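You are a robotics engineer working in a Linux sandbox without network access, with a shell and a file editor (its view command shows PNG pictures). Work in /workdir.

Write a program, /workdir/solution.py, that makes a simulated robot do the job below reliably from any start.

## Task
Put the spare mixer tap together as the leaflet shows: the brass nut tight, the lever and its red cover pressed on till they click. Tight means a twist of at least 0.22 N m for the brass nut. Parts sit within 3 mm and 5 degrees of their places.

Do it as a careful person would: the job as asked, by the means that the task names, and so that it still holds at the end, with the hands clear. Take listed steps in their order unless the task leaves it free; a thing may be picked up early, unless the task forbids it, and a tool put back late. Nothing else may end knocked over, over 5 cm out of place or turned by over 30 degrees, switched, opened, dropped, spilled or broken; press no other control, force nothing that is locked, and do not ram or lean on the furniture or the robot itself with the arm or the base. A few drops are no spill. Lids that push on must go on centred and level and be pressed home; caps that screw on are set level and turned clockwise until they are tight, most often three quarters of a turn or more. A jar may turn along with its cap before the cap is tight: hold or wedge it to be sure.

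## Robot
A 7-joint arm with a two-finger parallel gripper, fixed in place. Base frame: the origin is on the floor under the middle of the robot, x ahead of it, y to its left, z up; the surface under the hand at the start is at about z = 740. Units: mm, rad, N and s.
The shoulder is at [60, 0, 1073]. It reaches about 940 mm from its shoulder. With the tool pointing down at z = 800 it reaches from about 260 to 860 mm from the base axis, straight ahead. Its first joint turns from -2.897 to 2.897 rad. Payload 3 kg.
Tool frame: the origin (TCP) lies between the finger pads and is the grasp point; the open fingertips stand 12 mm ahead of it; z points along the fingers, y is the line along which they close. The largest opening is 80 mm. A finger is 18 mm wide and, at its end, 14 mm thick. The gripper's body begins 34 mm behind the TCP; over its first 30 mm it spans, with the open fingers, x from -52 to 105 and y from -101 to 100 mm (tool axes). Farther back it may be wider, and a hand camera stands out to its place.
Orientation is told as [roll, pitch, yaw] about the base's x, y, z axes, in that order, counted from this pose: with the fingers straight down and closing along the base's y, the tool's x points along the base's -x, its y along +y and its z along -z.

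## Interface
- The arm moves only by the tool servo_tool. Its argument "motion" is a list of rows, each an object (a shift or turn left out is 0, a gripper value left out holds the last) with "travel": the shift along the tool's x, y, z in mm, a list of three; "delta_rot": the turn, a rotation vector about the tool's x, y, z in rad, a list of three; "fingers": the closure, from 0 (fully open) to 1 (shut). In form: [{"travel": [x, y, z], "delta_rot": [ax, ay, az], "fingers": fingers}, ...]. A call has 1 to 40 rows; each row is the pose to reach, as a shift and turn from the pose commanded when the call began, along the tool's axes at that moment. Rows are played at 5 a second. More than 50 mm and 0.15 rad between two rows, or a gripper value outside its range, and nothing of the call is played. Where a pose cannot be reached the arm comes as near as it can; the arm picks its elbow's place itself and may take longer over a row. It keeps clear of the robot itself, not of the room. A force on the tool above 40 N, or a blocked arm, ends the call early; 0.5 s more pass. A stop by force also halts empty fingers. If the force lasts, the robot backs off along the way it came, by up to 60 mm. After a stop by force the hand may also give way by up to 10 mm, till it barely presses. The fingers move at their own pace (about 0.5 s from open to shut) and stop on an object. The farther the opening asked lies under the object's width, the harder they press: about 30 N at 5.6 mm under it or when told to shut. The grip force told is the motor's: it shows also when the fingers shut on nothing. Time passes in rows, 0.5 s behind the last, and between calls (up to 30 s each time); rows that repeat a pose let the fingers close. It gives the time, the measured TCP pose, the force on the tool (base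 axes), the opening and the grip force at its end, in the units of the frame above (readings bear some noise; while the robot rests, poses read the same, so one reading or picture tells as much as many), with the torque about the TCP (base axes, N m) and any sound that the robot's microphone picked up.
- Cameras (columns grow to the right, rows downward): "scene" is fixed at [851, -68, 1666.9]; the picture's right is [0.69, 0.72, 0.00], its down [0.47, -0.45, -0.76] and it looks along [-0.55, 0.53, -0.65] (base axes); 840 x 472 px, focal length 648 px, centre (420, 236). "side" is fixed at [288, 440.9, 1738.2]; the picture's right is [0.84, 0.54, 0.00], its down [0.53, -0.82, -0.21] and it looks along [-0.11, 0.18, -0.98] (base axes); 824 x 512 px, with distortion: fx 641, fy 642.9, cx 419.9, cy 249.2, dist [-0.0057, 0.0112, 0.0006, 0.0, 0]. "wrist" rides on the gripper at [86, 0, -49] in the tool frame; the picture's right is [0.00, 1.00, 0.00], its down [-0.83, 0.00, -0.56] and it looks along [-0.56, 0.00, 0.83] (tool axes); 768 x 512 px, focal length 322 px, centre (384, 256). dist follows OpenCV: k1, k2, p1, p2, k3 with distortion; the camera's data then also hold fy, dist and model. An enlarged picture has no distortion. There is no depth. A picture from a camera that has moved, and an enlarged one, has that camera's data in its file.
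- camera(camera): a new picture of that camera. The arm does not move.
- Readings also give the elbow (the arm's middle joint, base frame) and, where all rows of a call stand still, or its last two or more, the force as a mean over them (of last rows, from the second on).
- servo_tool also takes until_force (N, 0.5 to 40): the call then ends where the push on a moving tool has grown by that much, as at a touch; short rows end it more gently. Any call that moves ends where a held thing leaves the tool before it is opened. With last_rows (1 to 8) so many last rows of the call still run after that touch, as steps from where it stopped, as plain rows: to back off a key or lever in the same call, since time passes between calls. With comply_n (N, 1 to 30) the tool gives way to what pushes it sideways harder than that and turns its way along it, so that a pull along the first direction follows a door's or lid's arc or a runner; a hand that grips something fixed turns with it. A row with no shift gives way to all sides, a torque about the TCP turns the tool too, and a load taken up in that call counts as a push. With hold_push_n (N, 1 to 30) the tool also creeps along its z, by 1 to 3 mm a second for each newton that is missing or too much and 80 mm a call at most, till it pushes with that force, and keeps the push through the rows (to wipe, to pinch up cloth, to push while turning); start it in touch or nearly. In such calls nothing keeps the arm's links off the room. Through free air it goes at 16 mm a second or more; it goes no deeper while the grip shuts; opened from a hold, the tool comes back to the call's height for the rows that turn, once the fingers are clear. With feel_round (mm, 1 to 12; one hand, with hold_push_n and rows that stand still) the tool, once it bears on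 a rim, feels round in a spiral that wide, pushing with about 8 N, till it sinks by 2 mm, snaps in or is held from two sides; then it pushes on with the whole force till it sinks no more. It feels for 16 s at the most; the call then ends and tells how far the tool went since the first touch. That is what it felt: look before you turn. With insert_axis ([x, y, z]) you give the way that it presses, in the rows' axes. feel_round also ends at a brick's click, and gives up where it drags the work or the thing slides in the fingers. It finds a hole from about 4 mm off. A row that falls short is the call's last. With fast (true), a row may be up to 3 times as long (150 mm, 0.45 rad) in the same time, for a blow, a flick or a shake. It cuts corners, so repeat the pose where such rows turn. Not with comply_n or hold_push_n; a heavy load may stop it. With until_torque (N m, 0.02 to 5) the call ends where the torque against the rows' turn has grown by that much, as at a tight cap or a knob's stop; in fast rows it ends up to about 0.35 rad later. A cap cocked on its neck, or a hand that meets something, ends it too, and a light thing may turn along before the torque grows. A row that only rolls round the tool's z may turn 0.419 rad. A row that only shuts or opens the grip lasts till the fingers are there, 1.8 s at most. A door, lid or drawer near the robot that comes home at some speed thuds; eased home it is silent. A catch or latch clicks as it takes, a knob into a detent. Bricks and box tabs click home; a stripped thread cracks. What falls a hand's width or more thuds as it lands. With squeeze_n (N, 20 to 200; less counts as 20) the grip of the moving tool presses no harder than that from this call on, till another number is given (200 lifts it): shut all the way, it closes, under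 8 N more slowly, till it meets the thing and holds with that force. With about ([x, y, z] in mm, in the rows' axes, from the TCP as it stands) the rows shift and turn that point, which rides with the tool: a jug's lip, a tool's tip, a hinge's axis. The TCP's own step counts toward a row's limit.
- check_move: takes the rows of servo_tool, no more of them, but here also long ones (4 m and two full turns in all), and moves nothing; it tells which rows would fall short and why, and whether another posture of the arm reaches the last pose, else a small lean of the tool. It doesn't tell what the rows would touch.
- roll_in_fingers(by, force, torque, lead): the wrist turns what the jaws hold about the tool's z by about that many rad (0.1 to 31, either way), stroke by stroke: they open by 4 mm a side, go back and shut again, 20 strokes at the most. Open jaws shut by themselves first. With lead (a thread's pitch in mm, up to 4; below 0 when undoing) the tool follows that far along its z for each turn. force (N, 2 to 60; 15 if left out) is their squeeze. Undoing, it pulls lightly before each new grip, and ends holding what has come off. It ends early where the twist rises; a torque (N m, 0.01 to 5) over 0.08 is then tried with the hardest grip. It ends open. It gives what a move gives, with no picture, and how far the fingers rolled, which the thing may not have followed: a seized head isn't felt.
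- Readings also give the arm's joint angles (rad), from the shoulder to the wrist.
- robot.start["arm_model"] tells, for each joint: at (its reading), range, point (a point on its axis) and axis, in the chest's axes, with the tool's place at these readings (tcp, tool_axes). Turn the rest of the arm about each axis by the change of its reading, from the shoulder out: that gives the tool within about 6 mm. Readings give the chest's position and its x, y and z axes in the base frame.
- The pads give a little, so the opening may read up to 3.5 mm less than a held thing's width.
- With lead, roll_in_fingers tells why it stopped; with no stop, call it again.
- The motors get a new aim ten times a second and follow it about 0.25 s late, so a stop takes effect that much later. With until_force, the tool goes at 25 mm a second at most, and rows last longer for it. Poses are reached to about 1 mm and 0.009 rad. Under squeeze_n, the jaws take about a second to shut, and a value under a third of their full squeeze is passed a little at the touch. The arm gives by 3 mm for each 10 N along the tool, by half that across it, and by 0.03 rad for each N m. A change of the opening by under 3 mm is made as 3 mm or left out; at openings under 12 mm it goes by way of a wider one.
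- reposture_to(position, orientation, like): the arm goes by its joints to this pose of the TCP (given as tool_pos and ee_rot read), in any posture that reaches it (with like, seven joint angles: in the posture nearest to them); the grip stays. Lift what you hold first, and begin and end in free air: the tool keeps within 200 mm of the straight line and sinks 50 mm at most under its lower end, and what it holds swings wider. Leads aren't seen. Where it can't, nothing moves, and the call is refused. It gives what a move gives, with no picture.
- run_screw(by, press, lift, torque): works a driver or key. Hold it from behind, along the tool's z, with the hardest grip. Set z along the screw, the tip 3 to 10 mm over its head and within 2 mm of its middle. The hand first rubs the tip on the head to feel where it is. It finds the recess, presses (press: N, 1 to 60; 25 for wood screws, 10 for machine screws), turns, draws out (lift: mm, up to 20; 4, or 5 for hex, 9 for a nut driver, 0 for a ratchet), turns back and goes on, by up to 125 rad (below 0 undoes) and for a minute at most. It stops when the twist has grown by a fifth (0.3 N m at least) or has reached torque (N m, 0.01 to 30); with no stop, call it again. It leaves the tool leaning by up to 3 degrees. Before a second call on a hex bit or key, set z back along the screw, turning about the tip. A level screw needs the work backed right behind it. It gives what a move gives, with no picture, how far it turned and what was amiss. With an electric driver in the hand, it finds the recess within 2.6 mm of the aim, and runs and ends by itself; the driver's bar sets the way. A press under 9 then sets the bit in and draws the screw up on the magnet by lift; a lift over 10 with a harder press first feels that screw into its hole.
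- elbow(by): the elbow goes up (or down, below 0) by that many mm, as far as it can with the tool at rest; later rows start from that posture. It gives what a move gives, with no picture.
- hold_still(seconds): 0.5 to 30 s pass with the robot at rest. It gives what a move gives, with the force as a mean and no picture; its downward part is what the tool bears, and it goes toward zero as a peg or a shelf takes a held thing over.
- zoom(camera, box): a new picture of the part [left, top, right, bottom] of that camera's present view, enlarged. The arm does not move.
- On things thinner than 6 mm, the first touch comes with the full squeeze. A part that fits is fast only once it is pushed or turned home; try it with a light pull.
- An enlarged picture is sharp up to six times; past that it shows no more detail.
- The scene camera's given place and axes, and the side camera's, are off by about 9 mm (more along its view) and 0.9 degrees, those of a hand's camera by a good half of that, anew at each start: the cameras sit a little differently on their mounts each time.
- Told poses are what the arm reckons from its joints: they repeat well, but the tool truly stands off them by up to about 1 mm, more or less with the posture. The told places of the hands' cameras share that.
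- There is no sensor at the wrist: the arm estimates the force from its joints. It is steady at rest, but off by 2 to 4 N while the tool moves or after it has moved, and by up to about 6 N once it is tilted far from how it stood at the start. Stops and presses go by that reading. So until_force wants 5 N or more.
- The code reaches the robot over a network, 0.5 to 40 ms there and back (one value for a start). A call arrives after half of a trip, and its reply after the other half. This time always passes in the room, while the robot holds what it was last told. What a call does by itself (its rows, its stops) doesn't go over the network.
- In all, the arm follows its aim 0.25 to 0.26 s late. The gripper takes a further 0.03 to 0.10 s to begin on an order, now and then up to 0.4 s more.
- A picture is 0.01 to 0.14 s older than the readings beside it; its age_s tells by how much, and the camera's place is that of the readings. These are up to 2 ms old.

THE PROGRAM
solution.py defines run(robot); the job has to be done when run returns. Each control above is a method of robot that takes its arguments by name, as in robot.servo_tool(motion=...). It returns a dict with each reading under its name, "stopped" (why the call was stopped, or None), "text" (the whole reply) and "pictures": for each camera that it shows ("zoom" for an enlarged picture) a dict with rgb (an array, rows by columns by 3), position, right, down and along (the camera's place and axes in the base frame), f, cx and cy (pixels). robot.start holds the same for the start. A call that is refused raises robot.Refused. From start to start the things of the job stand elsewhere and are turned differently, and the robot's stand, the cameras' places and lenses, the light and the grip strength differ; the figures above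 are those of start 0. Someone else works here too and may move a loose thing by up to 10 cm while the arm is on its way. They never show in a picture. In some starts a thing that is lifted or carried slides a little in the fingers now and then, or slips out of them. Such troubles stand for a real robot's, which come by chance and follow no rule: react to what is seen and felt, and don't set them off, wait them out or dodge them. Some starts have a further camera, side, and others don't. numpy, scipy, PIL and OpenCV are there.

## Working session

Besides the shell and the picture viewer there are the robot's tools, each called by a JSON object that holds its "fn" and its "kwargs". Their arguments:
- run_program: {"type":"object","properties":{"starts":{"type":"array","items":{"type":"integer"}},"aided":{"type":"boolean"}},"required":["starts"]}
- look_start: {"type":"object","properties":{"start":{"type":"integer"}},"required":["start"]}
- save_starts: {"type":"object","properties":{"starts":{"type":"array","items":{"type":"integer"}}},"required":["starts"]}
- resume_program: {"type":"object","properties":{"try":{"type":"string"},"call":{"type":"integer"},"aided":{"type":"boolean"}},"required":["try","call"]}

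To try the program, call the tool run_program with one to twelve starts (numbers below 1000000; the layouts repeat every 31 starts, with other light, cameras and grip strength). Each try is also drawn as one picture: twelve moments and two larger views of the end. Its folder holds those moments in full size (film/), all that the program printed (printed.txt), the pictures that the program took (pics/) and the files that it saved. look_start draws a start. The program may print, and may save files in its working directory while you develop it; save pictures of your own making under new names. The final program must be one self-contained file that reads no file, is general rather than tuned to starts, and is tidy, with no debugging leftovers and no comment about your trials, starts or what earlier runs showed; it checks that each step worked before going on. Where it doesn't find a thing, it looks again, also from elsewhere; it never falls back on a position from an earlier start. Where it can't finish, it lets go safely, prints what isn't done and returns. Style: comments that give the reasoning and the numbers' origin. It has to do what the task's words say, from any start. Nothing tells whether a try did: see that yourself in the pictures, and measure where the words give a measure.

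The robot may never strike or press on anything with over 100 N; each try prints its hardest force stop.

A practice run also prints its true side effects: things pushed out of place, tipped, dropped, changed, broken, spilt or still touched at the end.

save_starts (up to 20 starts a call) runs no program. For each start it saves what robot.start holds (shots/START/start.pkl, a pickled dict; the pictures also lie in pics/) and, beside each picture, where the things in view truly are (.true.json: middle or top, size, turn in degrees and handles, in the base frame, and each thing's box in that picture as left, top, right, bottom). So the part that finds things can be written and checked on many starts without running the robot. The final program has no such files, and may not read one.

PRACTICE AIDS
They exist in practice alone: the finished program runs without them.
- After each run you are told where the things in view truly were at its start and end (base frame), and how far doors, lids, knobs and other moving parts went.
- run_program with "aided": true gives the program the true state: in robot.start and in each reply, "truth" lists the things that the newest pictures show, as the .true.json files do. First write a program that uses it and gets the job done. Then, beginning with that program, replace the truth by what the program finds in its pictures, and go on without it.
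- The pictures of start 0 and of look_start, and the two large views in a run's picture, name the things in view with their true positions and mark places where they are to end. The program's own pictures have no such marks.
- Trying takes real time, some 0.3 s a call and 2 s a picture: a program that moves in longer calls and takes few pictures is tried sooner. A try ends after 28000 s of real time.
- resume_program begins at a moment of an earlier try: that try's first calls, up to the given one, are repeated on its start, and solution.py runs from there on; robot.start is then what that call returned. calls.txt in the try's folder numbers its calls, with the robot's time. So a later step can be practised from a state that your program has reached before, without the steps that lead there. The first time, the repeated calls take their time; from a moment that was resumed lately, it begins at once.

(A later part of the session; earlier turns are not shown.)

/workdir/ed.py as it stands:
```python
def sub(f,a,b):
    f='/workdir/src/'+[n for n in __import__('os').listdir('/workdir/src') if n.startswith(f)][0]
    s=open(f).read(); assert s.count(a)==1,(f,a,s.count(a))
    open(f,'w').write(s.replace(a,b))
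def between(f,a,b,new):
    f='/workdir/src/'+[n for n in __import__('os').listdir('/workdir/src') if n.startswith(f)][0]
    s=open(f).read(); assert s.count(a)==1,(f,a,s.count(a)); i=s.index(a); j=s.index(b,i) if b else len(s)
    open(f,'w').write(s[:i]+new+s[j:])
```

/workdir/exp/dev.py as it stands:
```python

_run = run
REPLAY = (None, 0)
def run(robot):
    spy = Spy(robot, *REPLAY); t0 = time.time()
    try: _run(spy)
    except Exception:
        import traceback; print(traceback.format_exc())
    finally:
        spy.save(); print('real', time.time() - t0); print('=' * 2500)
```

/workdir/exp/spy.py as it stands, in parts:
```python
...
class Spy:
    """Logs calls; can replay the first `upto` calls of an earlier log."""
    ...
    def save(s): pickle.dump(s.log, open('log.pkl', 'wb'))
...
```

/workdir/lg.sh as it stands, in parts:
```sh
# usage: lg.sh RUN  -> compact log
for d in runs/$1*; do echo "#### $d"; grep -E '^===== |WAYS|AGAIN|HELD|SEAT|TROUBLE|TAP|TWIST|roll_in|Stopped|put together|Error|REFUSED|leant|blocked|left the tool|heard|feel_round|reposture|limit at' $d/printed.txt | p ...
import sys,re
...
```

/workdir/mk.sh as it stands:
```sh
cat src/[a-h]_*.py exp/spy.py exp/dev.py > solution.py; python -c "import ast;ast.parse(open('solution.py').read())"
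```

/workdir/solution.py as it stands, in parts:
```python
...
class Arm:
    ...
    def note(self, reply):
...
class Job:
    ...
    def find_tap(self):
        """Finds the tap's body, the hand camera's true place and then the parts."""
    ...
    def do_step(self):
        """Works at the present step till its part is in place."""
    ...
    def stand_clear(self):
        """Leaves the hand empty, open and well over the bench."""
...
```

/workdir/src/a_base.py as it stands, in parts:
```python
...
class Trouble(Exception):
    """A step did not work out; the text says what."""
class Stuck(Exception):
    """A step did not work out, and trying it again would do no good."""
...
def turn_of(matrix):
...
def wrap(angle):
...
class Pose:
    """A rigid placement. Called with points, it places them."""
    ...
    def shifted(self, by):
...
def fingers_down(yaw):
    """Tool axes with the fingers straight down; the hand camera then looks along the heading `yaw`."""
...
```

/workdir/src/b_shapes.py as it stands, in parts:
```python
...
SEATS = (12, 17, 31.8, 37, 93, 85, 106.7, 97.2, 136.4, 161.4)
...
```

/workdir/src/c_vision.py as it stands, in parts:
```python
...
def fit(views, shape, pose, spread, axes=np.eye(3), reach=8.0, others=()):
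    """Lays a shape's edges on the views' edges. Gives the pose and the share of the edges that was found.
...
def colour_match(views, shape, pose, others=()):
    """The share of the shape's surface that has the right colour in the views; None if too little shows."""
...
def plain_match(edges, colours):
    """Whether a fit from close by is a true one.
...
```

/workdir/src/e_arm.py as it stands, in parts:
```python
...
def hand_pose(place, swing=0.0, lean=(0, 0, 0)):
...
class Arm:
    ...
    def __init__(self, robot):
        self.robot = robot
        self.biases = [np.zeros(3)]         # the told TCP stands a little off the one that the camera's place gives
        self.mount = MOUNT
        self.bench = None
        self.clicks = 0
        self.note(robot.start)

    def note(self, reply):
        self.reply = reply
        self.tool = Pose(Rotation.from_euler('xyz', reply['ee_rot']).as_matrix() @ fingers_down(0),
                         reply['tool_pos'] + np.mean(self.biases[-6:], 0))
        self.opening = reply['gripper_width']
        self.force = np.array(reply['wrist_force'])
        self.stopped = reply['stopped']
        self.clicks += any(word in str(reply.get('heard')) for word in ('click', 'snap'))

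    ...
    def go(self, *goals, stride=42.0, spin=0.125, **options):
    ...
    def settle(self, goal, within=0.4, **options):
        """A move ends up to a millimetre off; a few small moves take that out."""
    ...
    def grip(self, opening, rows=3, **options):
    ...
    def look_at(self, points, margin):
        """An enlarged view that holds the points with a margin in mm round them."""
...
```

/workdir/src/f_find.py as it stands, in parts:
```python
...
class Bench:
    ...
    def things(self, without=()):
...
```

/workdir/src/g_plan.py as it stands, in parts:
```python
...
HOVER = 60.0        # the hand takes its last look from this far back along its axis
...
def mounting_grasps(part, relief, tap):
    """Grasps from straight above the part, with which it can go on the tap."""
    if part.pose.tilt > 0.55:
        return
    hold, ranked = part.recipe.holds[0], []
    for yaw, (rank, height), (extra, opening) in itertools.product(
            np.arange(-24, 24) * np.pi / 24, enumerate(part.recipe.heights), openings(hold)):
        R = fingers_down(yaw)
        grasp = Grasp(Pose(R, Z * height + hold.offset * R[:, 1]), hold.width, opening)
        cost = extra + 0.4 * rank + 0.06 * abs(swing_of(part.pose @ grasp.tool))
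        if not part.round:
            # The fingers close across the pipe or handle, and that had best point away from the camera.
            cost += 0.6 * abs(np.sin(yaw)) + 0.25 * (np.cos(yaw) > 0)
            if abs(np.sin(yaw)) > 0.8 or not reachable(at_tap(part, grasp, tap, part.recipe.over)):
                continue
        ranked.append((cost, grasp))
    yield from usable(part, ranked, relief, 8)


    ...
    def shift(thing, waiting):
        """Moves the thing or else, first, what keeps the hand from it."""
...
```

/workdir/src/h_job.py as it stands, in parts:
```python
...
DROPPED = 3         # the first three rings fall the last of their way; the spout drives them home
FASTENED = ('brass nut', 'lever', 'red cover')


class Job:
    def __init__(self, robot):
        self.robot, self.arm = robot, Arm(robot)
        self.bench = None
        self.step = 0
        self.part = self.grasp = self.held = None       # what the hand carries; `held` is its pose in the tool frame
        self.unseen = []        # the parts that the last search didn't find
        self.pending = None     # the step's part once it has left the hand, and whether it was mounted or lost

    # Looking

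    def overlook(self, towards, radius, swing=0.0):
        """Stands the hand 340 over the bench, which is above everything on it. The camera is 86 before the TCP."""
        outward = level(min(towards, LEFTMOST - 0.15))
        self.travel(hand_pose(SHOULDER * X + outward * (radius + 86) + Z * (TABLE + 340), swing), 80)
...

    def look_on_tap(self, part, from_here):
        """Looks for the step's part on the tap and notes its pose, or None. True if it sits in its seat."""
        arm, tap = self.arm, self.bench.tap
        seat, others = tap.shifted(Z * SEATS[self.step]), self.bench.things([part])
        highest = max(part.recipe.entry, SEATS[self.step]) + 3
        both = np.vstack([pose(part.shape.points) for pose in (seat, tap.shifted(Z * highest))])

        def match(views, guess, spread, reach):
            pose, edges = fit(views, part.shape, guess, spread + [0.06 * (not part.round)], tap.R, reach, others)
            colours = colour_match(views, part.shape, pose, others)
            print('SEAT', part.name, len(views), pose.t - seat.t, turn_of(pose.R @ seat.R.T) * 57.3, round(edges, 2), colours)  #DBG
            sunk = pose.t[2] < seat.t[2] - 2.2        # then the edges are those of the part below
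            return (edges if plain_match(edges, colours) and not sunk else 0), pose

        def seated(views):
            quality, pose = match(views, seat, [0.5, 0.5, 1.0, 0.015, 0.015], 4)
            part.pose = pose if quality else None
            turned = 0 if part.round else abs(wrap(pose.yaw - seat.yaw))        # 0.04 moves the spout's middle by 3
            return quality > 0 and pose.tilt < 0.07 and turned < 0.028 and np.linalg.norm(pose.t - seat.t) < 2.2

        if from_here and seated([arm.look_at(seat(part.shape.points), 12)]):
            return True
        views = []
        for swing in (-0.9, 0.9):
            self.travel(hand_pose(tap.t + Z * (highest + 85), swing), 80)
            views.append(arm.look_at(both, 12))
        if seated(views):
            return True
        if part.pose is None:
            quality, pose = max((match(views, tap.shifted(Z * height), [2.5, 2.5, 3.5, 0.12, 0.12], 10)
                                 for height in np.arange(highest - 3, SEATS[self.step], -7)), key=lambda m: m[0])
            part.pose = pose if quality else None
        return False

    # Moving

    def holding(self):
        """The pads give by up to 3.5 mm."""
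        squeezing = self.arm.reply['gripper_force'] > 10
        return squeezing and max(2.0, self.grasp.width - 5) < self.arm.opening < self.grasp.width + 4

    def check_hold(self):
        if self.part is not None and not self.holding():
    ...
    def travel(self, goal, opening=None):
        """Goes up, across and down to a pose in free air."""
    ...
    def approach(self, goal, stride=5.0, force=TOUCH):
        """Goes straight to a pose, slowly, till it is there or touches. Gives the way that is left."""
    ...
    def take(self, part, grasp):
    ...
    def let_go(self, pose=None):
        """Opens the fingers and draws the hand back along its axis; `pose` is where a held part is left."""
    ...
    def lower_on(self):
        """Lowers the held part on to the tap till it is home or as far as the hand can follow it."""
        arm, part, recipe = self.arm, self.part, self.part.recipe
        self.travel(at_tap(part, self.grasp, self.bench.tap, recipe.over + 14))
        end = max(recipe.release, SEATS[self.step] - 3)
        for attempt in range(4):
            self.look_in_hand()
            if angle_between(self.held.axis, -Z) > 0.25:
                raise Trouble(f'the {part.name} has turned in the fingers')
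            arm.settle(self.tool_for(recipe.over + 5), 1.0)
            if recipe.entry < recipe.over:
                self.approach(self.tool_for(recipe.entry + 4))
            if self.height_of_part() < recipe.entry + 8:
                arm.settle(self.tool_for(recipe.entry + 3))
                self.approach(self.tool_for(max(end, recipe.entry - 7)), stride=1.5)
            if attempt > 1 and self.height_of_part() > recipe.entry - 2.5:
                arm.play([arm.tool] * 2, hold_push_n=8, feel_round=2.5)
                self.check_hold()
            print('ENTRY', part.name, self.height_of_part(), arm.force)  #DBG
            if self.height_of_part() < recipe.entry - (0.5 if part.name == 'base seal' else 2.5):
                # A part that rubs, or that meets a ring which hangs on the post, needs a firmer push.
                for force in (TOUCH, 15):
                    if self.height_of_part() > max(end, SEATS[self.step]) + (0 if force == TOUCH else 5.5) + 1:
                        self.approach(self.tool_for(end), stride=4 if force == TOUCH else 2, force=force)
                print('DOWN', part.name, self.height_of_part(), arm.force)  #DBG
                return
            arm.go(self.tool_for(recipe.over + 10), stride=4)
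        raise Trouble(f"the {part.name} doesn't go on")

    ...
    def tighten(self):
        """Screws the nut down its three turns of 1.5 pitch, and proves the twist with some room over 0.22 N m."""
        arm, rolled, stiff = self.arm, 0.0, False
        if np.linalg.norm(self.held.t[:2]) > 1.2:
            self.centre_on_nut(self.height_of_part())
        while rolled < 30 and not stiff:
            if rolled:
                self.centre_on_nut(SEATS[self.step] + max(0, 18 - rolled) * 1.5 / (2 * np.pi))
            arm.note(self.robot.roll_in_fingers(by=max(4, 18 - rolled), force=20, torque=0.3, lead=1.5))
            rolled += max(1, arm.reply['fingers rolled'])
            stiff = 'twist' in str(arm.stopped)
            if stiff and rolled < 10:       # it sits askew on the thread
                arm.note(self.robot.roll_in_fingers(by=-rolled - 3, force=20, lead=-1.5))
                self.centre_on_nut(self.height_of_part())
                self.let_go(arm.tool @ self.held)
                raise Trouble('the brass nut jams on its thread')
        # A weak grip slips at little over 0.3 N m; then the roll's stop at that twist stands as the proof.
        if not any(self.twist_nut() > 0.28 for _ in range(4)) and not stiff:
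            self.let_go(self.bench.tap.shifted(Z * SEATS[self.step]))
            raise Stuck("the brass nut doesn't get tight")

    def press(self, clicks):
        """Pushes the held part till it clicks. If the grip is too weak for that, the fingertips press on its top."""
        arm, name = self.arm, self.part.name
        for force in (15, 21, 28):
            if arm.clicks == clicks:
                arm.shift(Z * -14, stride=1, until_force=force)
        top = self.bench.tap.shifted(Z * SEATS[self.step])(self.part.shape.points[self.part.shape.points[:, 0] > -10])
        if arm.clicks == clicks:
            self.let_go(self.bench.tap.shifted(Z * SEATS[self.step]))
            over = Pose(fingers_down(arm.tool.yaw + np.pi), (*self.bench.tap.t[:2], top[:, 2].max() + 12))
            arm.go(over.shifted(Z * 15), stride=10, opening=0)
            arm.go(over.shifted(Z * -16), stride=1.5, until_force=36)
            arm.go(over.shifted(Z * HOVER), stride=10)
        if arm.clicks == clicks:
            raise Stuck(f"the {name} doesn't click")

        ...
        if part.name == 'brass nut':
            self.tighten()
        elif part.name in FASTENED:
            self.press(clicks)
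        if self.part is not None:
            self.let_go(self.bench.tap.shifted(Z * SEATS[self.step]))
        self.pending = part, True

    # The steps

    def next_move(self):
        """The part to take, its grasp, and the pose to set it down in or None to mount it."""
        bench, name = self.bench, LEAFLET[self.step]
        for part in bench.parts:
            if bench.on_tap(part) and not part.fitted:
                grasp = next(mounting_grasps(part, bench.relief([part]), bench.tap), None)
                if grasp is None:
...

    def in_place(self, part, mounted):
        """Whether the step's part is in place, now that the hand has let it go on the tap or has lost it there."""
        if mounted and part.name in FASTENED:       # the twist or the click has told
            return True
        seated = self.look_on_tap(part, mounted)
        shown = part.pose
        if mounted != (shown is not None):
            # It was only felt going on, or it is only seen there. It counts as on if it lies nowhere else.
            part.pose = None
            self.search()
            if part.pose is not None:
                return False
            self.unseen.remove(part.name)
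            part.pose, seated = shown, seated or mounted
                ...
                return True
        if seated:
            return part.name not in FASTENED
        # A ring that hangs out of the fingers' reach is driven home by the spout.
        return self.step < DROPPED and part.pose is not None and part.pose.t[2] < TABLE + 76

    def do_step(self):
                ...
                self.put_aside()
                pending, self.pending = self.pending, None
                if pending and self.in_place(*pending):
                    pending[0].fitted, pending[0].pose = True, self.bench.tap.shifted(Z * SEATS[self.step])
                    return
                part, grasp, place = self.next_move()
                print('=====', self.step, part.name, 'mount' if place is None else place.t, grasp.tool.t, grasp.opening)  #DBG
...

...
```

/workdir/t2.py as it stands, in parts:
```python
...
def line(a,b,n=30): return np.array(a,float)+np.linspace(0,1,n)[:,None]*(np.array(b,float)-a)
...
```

```bash
cd /workdir; grep -v miss runs/025_start97/printed.txt | head -28 | cut -c1-190
```

```text
TAP [668.49  20.94 740.12] -1.5740141716936857 0.8100662439140012 [-4.12 -1.97  2.55]
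n 20
  [21] t829.7 13  [667.1 19.7 1010.9] [0.0 0.005 -0.866] F[-0.6 1.0 -2.4] T[-0.2 -0.08 -0.22] w79.9/0.1 
  [22] pic
  [23] t834.0 18  [669.1 19.6 1010.0] [0.001 0.005 0.932] F[-1.1 1.6 -0.6] T[-0.32 -0.16 -0.19] w79.9/0.0 
  [24] pic
YAW spout 2 -1.1068312593525005 [ 0.25 -0.26 -0.31] 0.5991020721553568
YAW spout 1 0.28085318669303505 [ 0.61 -0.19  0.53] 0.5668215068959774
YAW spout 1 -1.171610989654304 [ 0.36 -0.43 -0.51] 0.6866943379400724
YAW lever 2 4.981221091655611 [0.15 0.07 0.04] 0.6951821799448256
YAW lever 1 5.0127259727674645 [0.11 0.04 0.06] 0.7326854675657589
YAW lever 1 4.985928694067844 [0.23 0.18 0.02] 0.6637916761649802
reach True 1.3968796910116996 True
  [25] t837.8 10  [667.1 104.6 973.1] [-0.004 -0.004 1.571] F[-0.1 -0.7 -1.5] T[-0.08 -0.13 -0.05] w50.0/0.1 
  [26] pic
  [27] t841.6 16 until_force=6.0 [668.7 103.6 912.4] [0.002 0.002 1.571] F[-0.6 1.3 -0.1] T[-0.19 -0.13 -0.09] w50.0/0.1 
  [28] t844.3 3 squeeze_n=20 [668.9 103.9 912.5] [0.0 -0.002 1.572] F[-0.1 0.6 -2.1] T[-0.17 -0.02 -0.14] w17.5/19.1 heard: pop
  [29] pic
  [30] t845.7 3  [668.9 104.0 912.6] [0.0 -0.002 1.572] F[-0.4 0.5 -2.1] T[-0.13 -0.04 -0.15] w50.6/0.1 heard: snap
  [31] t847.8 8  [668.8 103.4 973.0] [0.0 -0.002 1.572] F[-1.2 1.4 -1.1] T[-0.23 -0.19 -0.14] w50.6/0.0 
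  [32] t853.2 24  [668.5 20.4 1010.0] [-0.005 0.001 -0.864] F[-0.6 1.9 -0.1] T[-0.24 0.08 -0.15] w79.9/0.0 
  [33] pic
  [34] t857.4 18  [667.9 19.6 1010.6] [-0.002 -0.003 0.936] F[-0.4 1.1 -1.4] T[-0.12 -0.24 -0.2] w79.9/0.0 
  [35] pic
YAW spout 2 -1.0922090097412402 [ 0.18 -0.16 -0.28] 0.6007660379382839
YAW spout 1 0.29060899980486476 [ 0.57 -0.09  0.44] 0.5049683331027945
YAW spout 1 -1.6373473714775078 [ 0.15 -0.31 -0.59] 0.6562999363161548
YAW lever 2 -0.663475065684698 [ 0.15 -0.17 -0.24] 0.7278114975060238
```

```bash
cd /workdir; export OMP_NUM_THREADS=1; grep -l 'heard: pop' runs/*/printed.txt; grep -oh 'heard: [a-z, ]*' runs/02*/printed.txt | sort | uniq -c; cat > /tmp/e.py <<'E'
import sys; sys.path.insert(0,'/workdir')
from ed import *
sub('g',"cost += 0.6 * abs(np.sin(yaw))","cost += 2.5 * abs(np.sin(yaw))")
sub('h',"""FASTENED = ('brass nut', 'lever', 'red cover')
""","""CLICKING = ('lever', 'red cover')
FASTENED = ('brass nut',) + CLICKING
# Spout and lever swivel on the tap: where the fingers can pinch their far ends, and how far askew they may stay.
# These angles move their middles by 1.5 mm, half of what the task allows.
SWIVELS = {'spout': ((-160, 0, 84), 0.02), 'lever': ((-84, 0, 36), 0.04)}
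""")
sub('h',"""        self.pending = None     # the step's part once it has left the hand, and whether it was mounted or lost
""","""        self.pending = None     # the step's part once it has left the hand, and whether it was mounted or lost

    @property
    def seat(self):
        \"\"\"Where the present step's part belongs.\"\"\"
        return self.bench.tap.shifted(Z * SEATS[self.step])
""")
between('h',"    def look_on_tap(","    # Moving",'''    def look_on_tap(self, part, from_here):
        """Looks for the step's part on the tap and notes its pose, or None. True if it sits in its seat."""
        arm, tap, seat, others = self.arm, self.bench.tap, self.seat, self.bench.things([part])
        highest = max(part.recipe.entry, SEATS[self.step])
        both = np.vstack([pose(part.shape.points) for pose in (seat, tap.shifted(Z * (highest + 3)))])

        def match(views, guess, spread, reach):
            pose, edges = fit(views, part.shape, guess, spread + [0.06 * (not part.round)], tap.R, reach, others)
            colours = colour_match(views, part.shape, pose, others)
            print('SEAT', part.name, len(views), pose.t - seat.t, turn_of(pose.R @ seat.R.T) * 57.3, round(edges, 2), colours)  #DBG
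            sunk = pose.t[2] < seat.t[2] - 2.2        # then the edges are those of the part below
            return (edges if plain_match(edges, colours) and not sunk else 0), pose

        def seated(views, guesses, spread, reach):
            quality, pose = max((match(views, guess, spread, reach) for guess in guesses), key=lambda m: m[0])
            part.pose = pose if quality else None
            turned = 0 if part.round else abs(wrap(pose.yaw - seat.yaw))        # up to 0.15 it can be lined up
            return quality > 0 and pose.tilt < 0.07 and turned < 0.15 and np.linalg.norm(pose.t - seat.t) < 2.2

        home = [seat], [0.5, 0.5, 1.0, 0.015, 0.015], 4 if part.round else 8
        if from_here and seated([arm.look_at(seat(part.shape.points), 12)], *home):
            return True
        views = []
        for swing in (-0.9, 0.9):
            self.travel(hand_pose(tap.t + Z * (highest + 88), swing), 80)
            views.append(arm.look_at(both, 12))
        if seated(views, *home):
            return True
        on_the_way = [tap.shifted(Z * height) for height in np.arange(highest, SEATS[self.step], -7)]
        return part.pose is None and seated(views, on_the_way, [2.5, 2.5, 3.5, 0.12, 0.12], 10)

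''')
between('h',"    def press(self, clicks):","    # The steps",'''    def line_up(self, part):
        """Pinches a spout or lever that stands askew into line. True if it had to."""
        arm, (end, slack) = self.arm, SWIVELS[part.name]
        askew = part.pose is None or abs(wrap(part.pose.yaw - self.seat.yaw)) > slack
        part.pose = self.seat
        if askew:
            tool = self.seat @ Pose(fingers_down(np.pi), end)
            self.travel(tool.shifted(Z * HOVER), 80)
            if self.approach(tool) < 3:
                arm.grip(0, squeeze_n=20)
            pinched = 14 < arm.opening < 23         # the pipe is 19.6 wide, the handle 17.8
            arm.grip(50 if pinched else 80)
            arm.shift(Z * HOVER, stride=15)
            print('PINCH', part.name, pinched)  #DBG
            if not pinched:
                raise Trouble(f"the {part.name} doesn't come into line")
        return askew

    def press_top(self, part):
        """Presses on a part with the shut fingertips, a little harder than the 30 N that a push fit may take."""
        arm, tap = self.arm, self.bench.tap
        top = part.shape.points[part.shape.points[:, 0] > -10, 2].max() + SEATS[self.step]
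        over = hand_pose(tap.t + Z * (top + 12))
        self.travel(over.shifted(Z * 20), 0)
        arm.settle(over.shifted(Z * 8), 0.6)
        arm.go(over.shifted(Z * -16), stride=1.2, until_force=33)
        arm.go(over.shifted(Z * HOVER), stride=10)

    def mount(self):
        arm, part = self.arm, self.part
        self.lower_on()
        if part.name == 'brass nut':
            self.tighten()
        for force in (15, 21, 28) if part.name in CLICKING else ():
            if not arm.clicked:
                arm.shift(Z * -14, stride=1, until_force=force)
        self.let_go(self.seat)
        self.pending = part, True

''')
sub('h',"""        if mounted and part.name in FASTENED:       # the twist or the click has told
            return True
""","""        if mounted and part.name in FASTENED:
            return part.name not in CLICKING or self.clicked_home(part)       # the nut's twist has told
""")
sub('h',"""        if seated:
            return part.name not in FASTENED
""","""        if seated and part.name == 'spout':
            self.line_up(part)
        if seated:
            return part.name not in FASTENED
""")
sub('h',"""    def in_place(self, part, mounted):""",'''    def clicked_home(self, part):
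        """Sees to it that lever or cover has clicked. A weak grip can't push that hard, and a pinch may undo it."""
        if part.name == 'lever':
            self.look_on_tap(part, False)
        if part.name == 'lever' and self.line_up(part) or not self.arm.clicked:
            self.press_top(part)
        if not self.arm.clicked:
            self.look_on_tap(part, False)       # so that it is taken afresh from where it is
        return self.arm.clicked

    def in_place(self, part, mounted):''')
sub('h',"""                pending, self.pending = self.pending, None
                if pending and self.in_place(*pending):
                    pending[0].fitted, pending[0].pose = True, self.bench.tap.shifted(Z * SEATS[self.step])
                    return
""","""                done = self.pending and self.in_place(*self.pending)
                pending, self.pending = self.pending, None
                if done:
                    pending[0].fitted, pending[0].pose = True, self.seat
                    return
""")
sub('h',"""        end = max(recipe.release, SEATS[self.step] - 3)
""","""        end, arm.clicked = max(recipe.release, SEATS[self.step] - 3), False
""")
sub('h',"""            self.let_go(self.bench.tap.shifted(Z * SEATS[self.step]))
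            raise Stuck("the brass""","""            self.let_go(self.seat)
            raise Stuck("the brass""")
sub('e',"        self.clicks = 0\n","        self.clicked = False\n")
sub('e',"self.clicks += any(","self.clicked |= any(")
E
python /tmp/e.py; grep -n 'clicks' src/*.py; sh mk.sh
```

```text
runs/025_start97/printed.txt
      1 heard: pop
      1 heard: snap
     38 heard: snap 
     13 heard: thud
      3 heard: thud 
      1 heard: thud thud thud
```

```bash
cd /workdir; cat > exp/e31.py <<'E'

def run(robot):
    spy = Spy(robot, '024_start97', 24); spy.quiet = True
    job = Job(spy)
    ts = job.take_stock; job.take_stock = lambda pictures: None
    job.find_tap(); spy.upto = 0; spy.quiet = False; job.take_stock = ts
    arm, bench = job.arm, job.bench; tap = bench.tap
    arm.note(robot.start)
    for part, seat in list(zip(bench.parts, SEATS))[:8]: part.fitted, part.pose = True, tap.shifted(Z * seat)
    try:
        for job.step in (8, 9):
            job.do_step()
        job.stand_clear()
    except Exception:
        import traceback; print(traceback.format_exc())
    finally:
        spy.save(); print('='*2500)
E
cat src/[a-h]_*.py exp/spy.py exp/e31.py | sed 's/cost += 2.5 \* abs/cost += 0.6 * abs/; s/for force in (15, 21, 28) if part.name in CLICKING/for force in (15, 21, 28) if part.name == "lever"/' > solution.py
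```

```text
(no output)
```

{"fn": "resume_program", "kwargs": {"try": "024_start97", "call": 337}}

```text
start 97: the program ran to its end; ended at 913 s after 83 calls; force stops 0; side effects: none; picture: runs/026_start97/film.png
truly, at the start (base frame, mm): base seal middle [544.0, 182.0, 762.0], turned -78.0 degrees; plinth ring middle [834.0, -87.0, 747.0], turned -158.0 degrees; slip ring middle [632.0, 201.0, 762.0], turned -78.0 degrees; swivel spout middle [467.0, 160.0, 771.0], turned 98.0 degrees; slip ring middle [720.0, 220.0, 762.0], turned -78.0 degrees; tap cartridge middle [782.0, -188.0, 774.0], turned 177.0 degrees; dome cover middle [556.0, -71.0, 758.0], turned 58.0 degrees; brass nut middle [783.0, 21.0, 748.0], turned 63.0 degrees; spare tap lever middle [686.0, -209.0, 758.0], turned 60.0 degrees; screw cover middle [483.0, -172.0, 746.0], turned -74.0 degrees
truly, at the end (base frame, mm): base seal middle [668.0, 20.0, 754.0], turned -92.0 degrees; plinth ring middle [668.0, 20.0, 764.0], turned -164.0 degrees; slip ring middle [668.0, 20.0, 774.0], turned -32.0 degrees; swivel spout middle [669.0, 94.0, 819.0], turned -91.0 degrees; slip ring middle [668.0, 21.0, 835.0], turned -176.0 degrees; tap cartridge middle [668.0, 21.0, 859.0], turned -166.0 degrees; dome cover middle [668.0, 21.0, 856.0], turned 67.0 degrees; brass nut middle [668.0, 20.0, 855.0], turned 8.0 degrees; spare tap lever middle [668.0, 58.0, 894.0], turned -90.0 degrees; screw cover middle [668.0, 20.0, 908.0], turned -49.0 degrees; tap parts board middle [622.0, 245.0, 766.0], turned -78.0 degrees; tap leaflet middle [987.0, 20.0, 873.0], turned -90.0 degrees
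================================================================================================================================================================================================================================================================================================================================================================================================================================================================================================================================================================================================================================================================================================================================================================================================================================================================================================================================================================================================================================================================================================================================================================================================================================================================================================================================================================================================================================================================================================================================================================================================================================================================================================================================================================================================================================================================================================================================================================================================================================================================================================================================================================================================================================================================================================================================================================================================================================================================================================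===================================================================================================
```

```bash
cd /workdir; n=$(grep -n '===== 8 lever' runs/026_start97/printed.txt | head -1 | cut -d: -f1); sed -n "$n,\$p" runs/026_start97/printed.txt | grep -v '^      miss' | cut -c1-200 | tail -n +16 | head -70
```

```text
  [55] t815.9 2  [668.8 19.7 914.0] [-0.003 -0.007 1.719] F[-0.9 0.4 -1.7] T[-0.24 -0.05 -0.03] w42.7/32.2 
  [56] t816.8 2  [667.5 19.5 914.7] [-0.003 -0.007 1.719] F[-0.1 1.2 -1.9] T[-0.39 0.05 -0.06] w42.7/31.8 
  [57] t817.7 2  [668.1 19.7 914.3] [-0.003 -0.007 1.719] F[-3.0 1.5 -2.5] T[-0.43 -0.34 -0.15] w42.7/31.6 
  [58] t820.2 10 until_force=6.0 [668.4 19.8 904.7] [-0.003 -0.007 1.719] F[0.0 0.2 -2.4] T[-0.31 -0.09 -0.14] w42.7/31.8 
ENTRY lever 146.20560513269936 [ 0.   0.2 -2.4]
  [59] t821.9 7 until_force=6.0 [667.9 19.4 896.3] [-0.003 -0.005 1.711] F[-1.7 0.5 -1.0] T[-0.05 -0.27 -0.15] w42.5/31.2 stopped in row 5: FORCE
DOWN lever 137.80462280363395 [-1.7  0.5 -1. ]
  [60] t824.4 18 until_force=15 [668.3 19.5 896.3] [-0.003 -0.005 1.711] F[-1.2 0.4 0.7] T[-0.11 -0.09 -0.17] w42.5/31.6 stopped in row 10: FORCE
  [61] t827.6 18 until_force=21 [668.0 19.7 894.5] [-0.005 -0.005 1.707] F[-2.3 2.1 -1.0] T[-0.06 -0.1 -0.2] w42.3/31.1 heard: snap | stopped in row 13: FORCE
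  [62] t828.9 3  [668.5 19.4 895.2] [-0.005 -0.005 1.715] F[-0.2 1.0 -1.3] T[-0.15 -0.03 -0.05] w59.2/0.0 
  [63] t831.0 8  [668.6 19.0 955.0] [-0.005 -0.005 1.715] F[-0.6 1.9 -0.4] T[-0.17 -0.06 -0.02] w59.2/0.1 
  [64] t836.6 25  [667.9 19.6 980.9] [0.0 0.004 -0.865] F[-2.7 1.0 -0.2] T[-0.16 -0.33 -0.16] w79.9/0.0 
  [65] pic
  [66] t840.8 18  [668.4 20.0 981.6] [-0.002 0.005 0.934] F[-1.8 2.3 -0.5] T[-0.28 -0.22 -0.05] w79.9/0.1 
  [67] pic
SEAT lever 2 [0.15 0.06 0.14] [-0.12  0.03  4.69] 0.72 0.8816567659378052
  [68] t843.8 10  [668.0 104.1 973.2] [0.0 -0.002 1.565] F[-2.6 1.5 -0.8] T[-0.25 -0.42 -0.21] w79.9/0.0 
  [69] t847.5 16 until_force=6.0 [668.5 104.2 912.8] [0.0 -0.002 1.574] F[-0.9 0.9 -1.2] T[-0.33 -0.11 -0.15] w79.9/0.1 
  [70] t850.9 3 squeeze_n=20 [668.2 103.9 912.3] [0.002 -0.002 1.576] F[-2.2 1.0 -1.4] T[-0.24 -0.29 -0.26] w17.5/19.1 heard: pop
  [71] t852.2 3  [668.2 103.9 912.3] [0.002 -0.002 1.576] F[-2.3 1.2 -1.3] T[-0.31 -0.3 -0.26] w50.6/0.1 heard: snap
  [72] t854.3 8  [668.3 104.0 972.6] [0.002 -0.002 1.576] F[-0.7 1.5 -1.1] T[-0.34 0.0 -0.16] w50.6/0.0 
PINCH lever True
  [73] t858.3 17  [667.3 19.3 939.5] [-0.001 -0.005 0.031] F[-1.0 0.6 -1.2] T[-0.06 -0.12 -0.14] w0.0/18.8 
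  [74] t859.4 3  [668.1 20.6 928.0] [0.005 -0.002 0.033] F[-1.3 0.2 -1.0] T[-0.2 -0.07 -0.06] w0.0/18.5 
  [75] t860.4 2  [668.5 19.7 927.4] [0.0 0.007 0.033] F[-1.2 1.4 -1.6] T[-0.16 -0.17 -0.05] w0.0/18.5 
  [76] t865.5 23 until_force=33 [668.6 20.2 919.3] [-0.005 -0.011 0.042] F[-9.8 1.6 28.7] T[-0.15 0.15 -0.17] w0.0/18.4 
  [77] t868.0 10  [667.9 19.9 963.9] [0.003 0.004 0.033] F[-0.1 -0.1 -0.2] T[-0.16 0.07 -0.14] w0.0/19.1 
===== 9 red cover mount [ 0.  0. 14.] 33.8
  [78] t872.0 17  [481.6 -172.3 815.7] [-0.005 0.002 -0.396] F[-1.1 2.0 -0.1] T[-0.19 -0.15 -0.2] w34.0/0.1 
  [79] pic
AGAIN red cover [ 483.59 -171.35  740.26] [0.56 0.25 0.26] [-0. -0.  0.] 0.83 0.9416513442993164
  [80] t874.0 6  [483.6 -172.2 799.5] [0.002 -0.002 -0.385] F[-2.1 1.6 -1.8] T[-0.22 -0.25 -0.25] w34.0/0.0 
  [81] t876.9 12 until_force=6.0 [483.4 -172.5 757.5] [0.002 0.002 -0.395] F[-0.9 0.2 -0.2] T[0.03 -0.15 -0.02] w34.0/0.1 
  [82] t877.8 2 until_force=6.0 [483.5 -172.6 754.0] [0.002 0.002 -0.395] F[-2.7 2.0 -1.2] T[-0.15 -0.38 0.02] w34.0/0.1 
  [83] t879.2 3 squeeze_n=60 [483.5 -172.6 754.0] [0.002 0.002 -0.395] F[-2.8 1.9 -1.1] T[-0.13 -0.4 0.03] w17.1/32.4 
  [84] t881.1 7 until_force=20 [482.6 -171.7 769.5] [0.002 0.002 -0.395] F[-0.4 0.8 -1.5] T[-0.14 -0.03 -0.31] w17.1/32.9 
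  [85] t885.9 21  [667.0 20.4 934.8] [-0.004 0.0 0.035] F[-1.5 -1.3 -0.5] T[-0.03 -0.14 -0.23] w17.1/33.3 
  [86] pic
HELD red cover [-0.11  0.12 -0.36] [ 0.13  0.35 -0.01] 0.92
  [87] t886.9 2  [668.5 19.6 926.4] [0.002 -0.007 0.035] F[-1.8 1.8 0.5] T[-0.27 -0.25 -0.05] w17.1/32.6 
  [88] t887.8 2  [667.8 20.3 923.8] [0.002 -0.007 0.035] F[0.2 1.1 -0.9] T[-0.14 0.02 -0.07] w17.1/33.1 
  [89] t888.8 2  [668.5 19.6 923.0] [0.002 -0.007 0.035] F[-2.4 0.6 0.8] T[-0.08 -0.25 -0.08] w17.1/32.9 
  [90] t889.7 2  [667.8 20.4 924.2] [0.002 -0.009 0.035] F[-0.5 1.3 -1.3] T[-0.1 -0.08 -0.11] w17.1/33.4 
  [91] t890.6 2  [668.6 19.6 924.0] [0.002 -0.007 0.035] F[-0.8 1.7 -1.9] T[-0.17 -0.08 -0.16] w17.1/33.4 
  [92] t893.2 10 until_force=6.0 [668.9 20.0 916.4] [0.009 -0.003 0.035] F[-2.0 0.8 2.3] T[-0.09 -0.19 -0.19] w17.1/33.1 
ENTRY red cover 162.5852047280166 [-2.   0.8  2.3]
  [93] t894.3 3 until_force=6.0 [668.6 20.1 916.4] [0.002 -0.005 0.035] F[-1.2 1.7 -0.9] T[-0.16 -0.08 -0.2] w17.1/33.0 stopped in row 3: FORCE
DOWN red cover 162.58455031694518 [-1.2  1.7 -0.9]
  [94] t895.7 3  [668.6 20.1 916.4] [0.002 -0.005 0.035] F[-1.3 1.8 -2.2] T[-0.13 -0.11 -0.19] w34.0/0.1 
  [95] t897.8 8  [668.0 19.8 976.1] [0.002 -0.005 0.035] F[-1.5 0.0 -2.0] T[-0.01 -0.11 -0.2] w34.0/0.1 
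  [96] t899.0 3  [667.8 19.9 946.5] [0.002 0.0 0.036] F[-2.0 1.7 -2.0] T[-0.27 -0.23 -0.13] w0.0/25.8 
  [97] t900.1 3  [668.7 19.9 935.2] [0.002 0.0 0.036] F[-1.3 0.6 -2.2] T[-0.19 -0.26 -0.08] w0.0/25.6 
  [98] t901.0 2  [668.9 19.7 934.2] [0.002 0.0 0.036] F[-1.6 -0.3 -0.8] T[-0.12 -0.28 -0.09] w0.0/25.8 
  [99] t901.9 2  [667.5 20.1 934.1] [-0.005 -0.005 0.028] F[-0.6 0.0 -1.8] T[-0.11 -0.19 -0.12] w0.0/25.4 
  [100] t902.9 2  [667.6 20.1 935.3] [-0.003 0.007 0.036] F[-1.6 -0.2 -1.0] T[-0.06 -0.31 -0.09] w0.0/25.5 
  [101] t908.4 24 until_force=33 [669.2 19.3 926.5] [0.0 -0.004 0.037] F[-1.2 1.1 2.5] T[-0.02 0.01 -0.09] w0.0/25.4 heard: snap | stopped in row 24: FORCE
  [102] t910.9 10  [668.2 20.2 986.0] [0.0 -0.005 0.035] F[-1.4 -0.5 -1.9] T[0.03 -0.12 -0.13] w0.0/25.6 
  [103] t913.0 8  [668.1 20.4 1079.8] [0.0 -0.005 0.036] F[-0.3 0.3 -2.5] T[0.02 0.03 -0.22] w0.0/25.6 
========================================================================================================================================================================================================
```

```bash
cd /workdir; cat > /tmp/e.py <<'E'
import sys; sys.path.insert(0,'/workdir')
from ed import *
sub('h',"arm.go(over.shifted(Z * -16), stride=1.2, until_force=33)","arm.go(over.shifted(Z * -22), stride=1.2, until_force=33)       # the arm gives 1 mm for about 2 N")
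sub('h',"arm.shift(Z * -14, stride=1, until_force=force)","arm.shift(Z * -18, stride=1, until_force=force)")
E
python /tmp/e.py; sh mk.sh; sed -i 's/WAYS|AGAIN/WAYS|PINCH|AGAIN/' lg.sh
```

```text
(no output)
```

{"fn": "run_program", "kwargs": {"starts": [93,99,103,104,105,106,107,108,124,125,126,127]}}

```text
start 93: the program ran to its end; ended at 533 s after 220 calls; force stops 0; side effects: none; picture: runs/027_start93/film.png
truly, at the start (base frame, mm): base seal middle [57.0, 570.0, 762.0], turned 3.0 degrees; plinth ring middle [447.0, 564.0, 747.0], turned 13.0 degrees; slip ring middle [52.0, 660.0, 762.0], turned 3.0 degrees; swivel spout middle [202.0, 659.0, 775.0], turned 82.0 degrees; slip ring middle [47.0, 750.0, 762.0], turned 3.0 degrees; tap cartridge middle [468.0, 688.0, 774.0], turned -149.0 degrees; dome cover middle [375.0, 662.0, 758.0], turned -22.0 degrees; brass nut middle [212.0, 482.0, 748.0], turned -83.0 degrees; spare tap lever middle [368.0, 798.0, 758.0], turned 177.0 degrees; screw cover middle [343.0, 595.0, 746.0], turned -159.0 degrees; rail knob middle [-145.0, 578.0, 752.0], turned 0.0 degrees; rail knob middle [-205.0, 578.0, 752.0], turned 0.0 degrees; cutlery pot middle [-175.0, 673.0, 787.0], turned 0.0 degrees
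truly, at the end (base frame, mm): base seal middle [57.0, 570.0, 762.0], turned 3.0 degrees; plinth ring middle [447.0, 564.0, 747.0], turned 13.0 degrees; slip ring middle [52.0, 660.0, 762.0], turned 3.0 degrees; swivel spout middle [364.0, 426.0, 771.0], turned 35.0 degrees; slip ring middle [47.0, 750.0, 762.0], turned 3.0 degrees; tap cartridge middle [468.0, 688.0, 774.0], turned -149.0 degrees; dome cover middle [375.0, 662.0, 758.0], turned -22.0 degrees; brass nut middle [212.0, 482.0, 748.0], turned -83.0 degrees; spare tap lever middle [368.0, 798.0, 758.0], turned 177.0 degrees; screw cover middle [343.0, 595.0, 746.0], turned -159.0 degrees; tap parts board middle [7.0, 658.0, 766.0], turned 3.0 degrees; rail knob middle [-145.0, 578.0, 752.0], turned 0.0 degrees; cutlery pot middle [-175.0, 673.0, 787.0], turned 0.0 degrees; rail knob middle [-205.0, 578.0, 752.0], turned 0.0 degrees
===============================================================================================================================================================================================================================================================================================================================================================================================================================================================================================================================================================================================================================================================================================================================================================================================================================================================================================================================================================================================================================================================================================================================================================================================================================================================================================================================================================================================================================================================================================================================================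====================================================================================================================================================================================================================================================================================================================================================================================================================================================================================================================================================================================================================================================================================================================================================================================================================================================================================================================================================================================================================================================

start 99: the program ran to its end; ended at 629 s after 298 calls; force stops 0; side effects: none; picture: runs/027_start99/film.png
truly, at the start (base frame, mm): base seal middle [83.0, 575.0, 762.0], turned -4.0 degrees; plinth ring middle [306.0, 482.0, 747.0], turned -133.0 degrees; slip ring middle [89.0, 665.0, 762.0], turned -4.0 degrees; swivel spout middle [296.0, 476.0, 771.0], turned 172.0 degrees; slip ring middle [96.0, 754.0, 762.0], turned -4.0 degrees; tap cartridge middle [416.0, 721.0, 774.0], turned 47.0 degrees; dome cover middle [329.0, 371.0, 758.0], turned 129.0 degrees; brass nut middle [213.0, 727.0, 748.0], turned -105.0 degrees; spare tap lever middle [435.0, 588.0, 758.0], turned 7.0 degrees; screw cover middle [526.0, 713.0, 746.0],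 turned 141.0 degrees
truly, at the end (base frame, mm): base seal middle [230.0, 618.0, 754.0], turned -23.0 degrees; plinth ring middle [230.0, 618.0, 764.0], turned 107.0 degrees; slip ring middle [231.0, 618.0, 774.0], turned -20.0 degrees; swivel spout middle [156.0, 618.0, 819.0], turned 0.0 degrees; slip ring middle [230.0, 618.0, 835.0], turned -18.0 degrees; tap cartridge middle [231.0, 617.0, 859.0], turned 61.0 degrees; dome cover middle [230.0, 617.0, 856.0], turned 151.0 degrees; brass nut middle [230.0, 618.0, 855.0], turned 76.0 degrees; spare tap lever middle [193.0, 617.0, 895.0], turned 1.0 degrees; screw cover middle [231.0, 617.0, 908.0], turned 87.0 degrees; tap parts board middle [45.0, 668.0, 766.0], turned -4.0 degrees; tap leaflet middle [270.0, 936.0, 873.0], turned 0.0 degrees
================================================================================================================================================================================================================================================================================================================================================================================================================================================================================================================================================================================================================================================================================================================================================================================================================================================================================================================================================================================================================================================================================================================================================================================================================================================================================================================================================================================================================================================================================================================================================================================================================================================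===================================================================================================================================================================================================================================================================================================================================================================================================================================================================================================================================================================================================================================================================================================================================================================================================================================================================================================================================================

start 103: the program ran to its end; ended at 215 s after 112 calls; force stops 0; side effects: none; picture: runs/027_start103/film.png
truly, at the start (base frame, mm): base seal middle [97.0, 583.0, 762.0], turned -9.0 degrees; plinth ring middle [479.0, 673.0, 747.0], turned 3.0 degrees; slip ring middle [110.0, 672.0, 762.0], turned -9.0 degrees; swivel spout middle [-19.0, 625.0, 779.0], turned 74.0 degrees; slip ring middle [123.0, 761.0, 762.0], turned -9.0 degrees; tap cartridge middle [274.0, 832.0, 774.0], turned -85.0 degrees; dome cover middle [382.0, 734.0, 758.0], turned -157.0 degrees; brass nut middle [601.0, 562.0, 748.0], turned -6.0 degrees; spare tap lever middle [255.0, 539.0, 758.0], turned -43.0 degrees; screw cover middle [201.0, 837.0, 746.0], turned -63.0 degrees; rail knob middle [-95.0, 628.0, 752.0], turned 0.0 degrees; rail knob middle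 [-155.0, 628.0, 752.0], turned 0.0 degrees; cutlery pot middle [-125.0, 723.0, 787.0], turned 0.0 degrees
truly, at the end (base frame, mm): base seal middle [281.0, 668.0, 754.0], turned -22.0 degrees; plinth ring middle [478.0, 662.0, 747.0], turned 4.0 degrees; slip ring middle [110.0, 672.0, 762.0], turned -9.0 degrees; swivel spout middle [-19.0, 625.0, 779.0], turned 74.0 degrees; slip ring middle [123.0, 761.0, 762.0], turned -9.0 degrees; tap cartridge middle [274.0, 832.0, 774.0], turned -85.0 degrees; dome cover middle [382.0, 734.0, 758.0], turned -157.0 degrees; brass nut middle [601.0, 562.0, 748.0], turned -6.0 degrees; spare tap lever middle [255.0, 539.0, 758.0], turned -43.0 degrees; screw cover middle [201.0, 837.0, 746.0], turned -63.0 degrees
=========================================================================================================================================================================================================================================================================================================================================================================================================================================================================================================================================================================================================================================================================================================================================================================================================================================================================================================================================================================================================================================================================================================================================================================================================================================================================================================================================================================================================================================================================================================================================================================================================================================================================================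==========================================================================================================================================================================================================================================================================================================================================================================================================================================================================================================================================================================================================================================================================================================================================================================================================================================================================================================

start 104: the program ran to its end; ended at 604 s after 302 calls; force stops 0; side effects: none; picture: runs/027_start104/film.png
truly, at the start (base frame, mm): base seal middle [351.0, 474.0, 762.0], turned -48.0 degrees; plinth ring middle [795.0, 196.0, 747.0], turned -152.0 degrees; slip ring middle [418.0, 534.0, 762.0], turned -48.0 degrees; swivel spout middle [293.0, 601.0, 779.0], turned 29.0 degrees; slip ring middle [485.0, 594.0, 762.0], turned -48.0 degrees; tap cartridge middle [412.0, 327.0, 774.0], turned -123.0 degrees; dome cover middle [646.0, 356.0, 758.0], turned -142.0 degrees; brass nut middle [492.0, 271.0, 748.0], turned 104.0 degrees; spare tap lever middle [742.0, 317.0, 758.0], turned 62.0 degrees; screw cover middle [606.0, 461.0, 746.0], turned 143.0 degrees
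truly, at the end (base frame, mm): base seal middle [529.0, 416.0, 754.0], turned -67.0 degrees; plinth ring middle [528.0, 416.0, 764.0], turned -132.0 degrees; slip ring middle [529.0, 416.0, 774.0], turned -84.0 degrees; swivel spout middle [477.0, 468.0, 819.0], turned -45.0 degrees; slip ring middle [529.0, 416.0, 835.0], turned 144.0 degrees; tap cartridge middle [529.0, 416.0, 859.0], turned -127.0 degrees; dome cover middle [529.0, 416.0, 856.0], turned -122.0 degrees; brass nut middle [529.0, 416.0, 855.0], turned 90.0 degrees; spare tap lever middle [502.0, 442.0, 895.0], turned -44.0 degrees; screw cover middle [529.0, 416.0, 908.0], turned 146.0 degrees; tap leaflet middle [681.0, 660.0, 873.0], turned -50.0 degrees; tap parts board middle [388.0, 568.0, 766.0], turned -48.0 degrees
=========================================================================================================================================================================================================================================================================================================================================================================================================================================================================================================================================================================================================================================================================================================================================================================================================================================================================================================================================================================================================================================================================================================================================================================================================================================================================================================================================================================================================================================================================================================================================================================================================================================================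==========================================================================================================================================================================================================================================================================================================================================================================================================================================================================================================================================================================================================================================================================================================================================================================================================================================================================================================================================

start 105: the program ran to its end; ended at 702 s after 338 calls; force stops 0; side effects: none; picture: runs/027_start105/film.png
truly, at the start (base frame, mm): base seal middle [-2.0, 526.0, 762.0], turned -8.0 degrees; plinth ring middle [331.0, 434.0, 747.0], turned -31.0 degrees; slip ring middle [11.0, 615.0, 762.0], turned -8.0 degrees; swivel spout middle [-155.0, 545.0, 760.0], turned 122.0 degrees; slip ring middle [23.0, 704.0, 762.0], turned -8.0 degrees; tap cartridge middle [242.0, 730.0, 774.0], turned -107.0 degrees; dome cover middle [486.0, 596.0, 758.0], turned 133.0 degrees; brass nut middle [335.0, 606.0, 748.0], turned 152.0 degrees; spare tap lever middle [180.0, 508.0, 758.0], turned 16.0 degrees; screw cover middle [324.0, 777.0, 746.0], turned -19.0 degrees; tap parts board middle [-34.0, 621.0, 766.0], turned -8.0 degrees; rail knob middle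 [-216.0, 540.0, 752.0], turned -14.0 degrees; rail knob middle [-255.0, 578.0, 752.0], turned 0.0 degrees; cutlery pot middle [-225.0, 673.0, 787.0], turned 0.0 degrees
truly, at the end (base frame, mm): base seal middle [180.0, 618.0, 754.0], turned -25.0 degrees; plinth ring middle [180.0, 618.0, 764.0], turned 1.0 degrees; slip ring middle [180.0, 618.0, 774.0], turned -27.0 degrees; swivel spout middle [106.0, 618.0, 819.0], turned 0.0 degrees; slip ring middle [179.0, 618.0, 835.0], turned 177.0 degrees; tap cartridge middle [180.0, 618.0, 859.0], turned -125.0 degrees; dome cover middle [180.0, 618.0, 856.0], turned 159.0 degrees; brass nut middle [180.0, 618.0, 855.0], turned 143.0 degrees; spare tap lever middle [142.0, 617.0, 895.0], turned 1.0 degrees; screw cover middle [180.0, 618.0, 908.0], turned -29.0 degrees; tap leaflet middle [60.0, 888.0, 873.0], turned 3.0 degrees; tap parts board middle [-34.0, 621.0, 766.0], turned -8.0 degrees
==========================================================================================================================================================================================================================================================================================================================================================================================================================================================================================================================================================================================================================================================================================================================================================================================================================================================================================================================================================================================================================================================================================================================================================================================================================================================================================================================================================================================================================================================================================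=========================================================================================================================================================================================================================================================================================================================================================================================================================================================================================================================================================================================================================================================================================================================================================================================================================================================================================================================================================================================================================================================================================================

start 106: the program did not end by itself; ended at 29 s after 20 calls; force stops 0; side effects: none; picture: runs/027_start106/film.png
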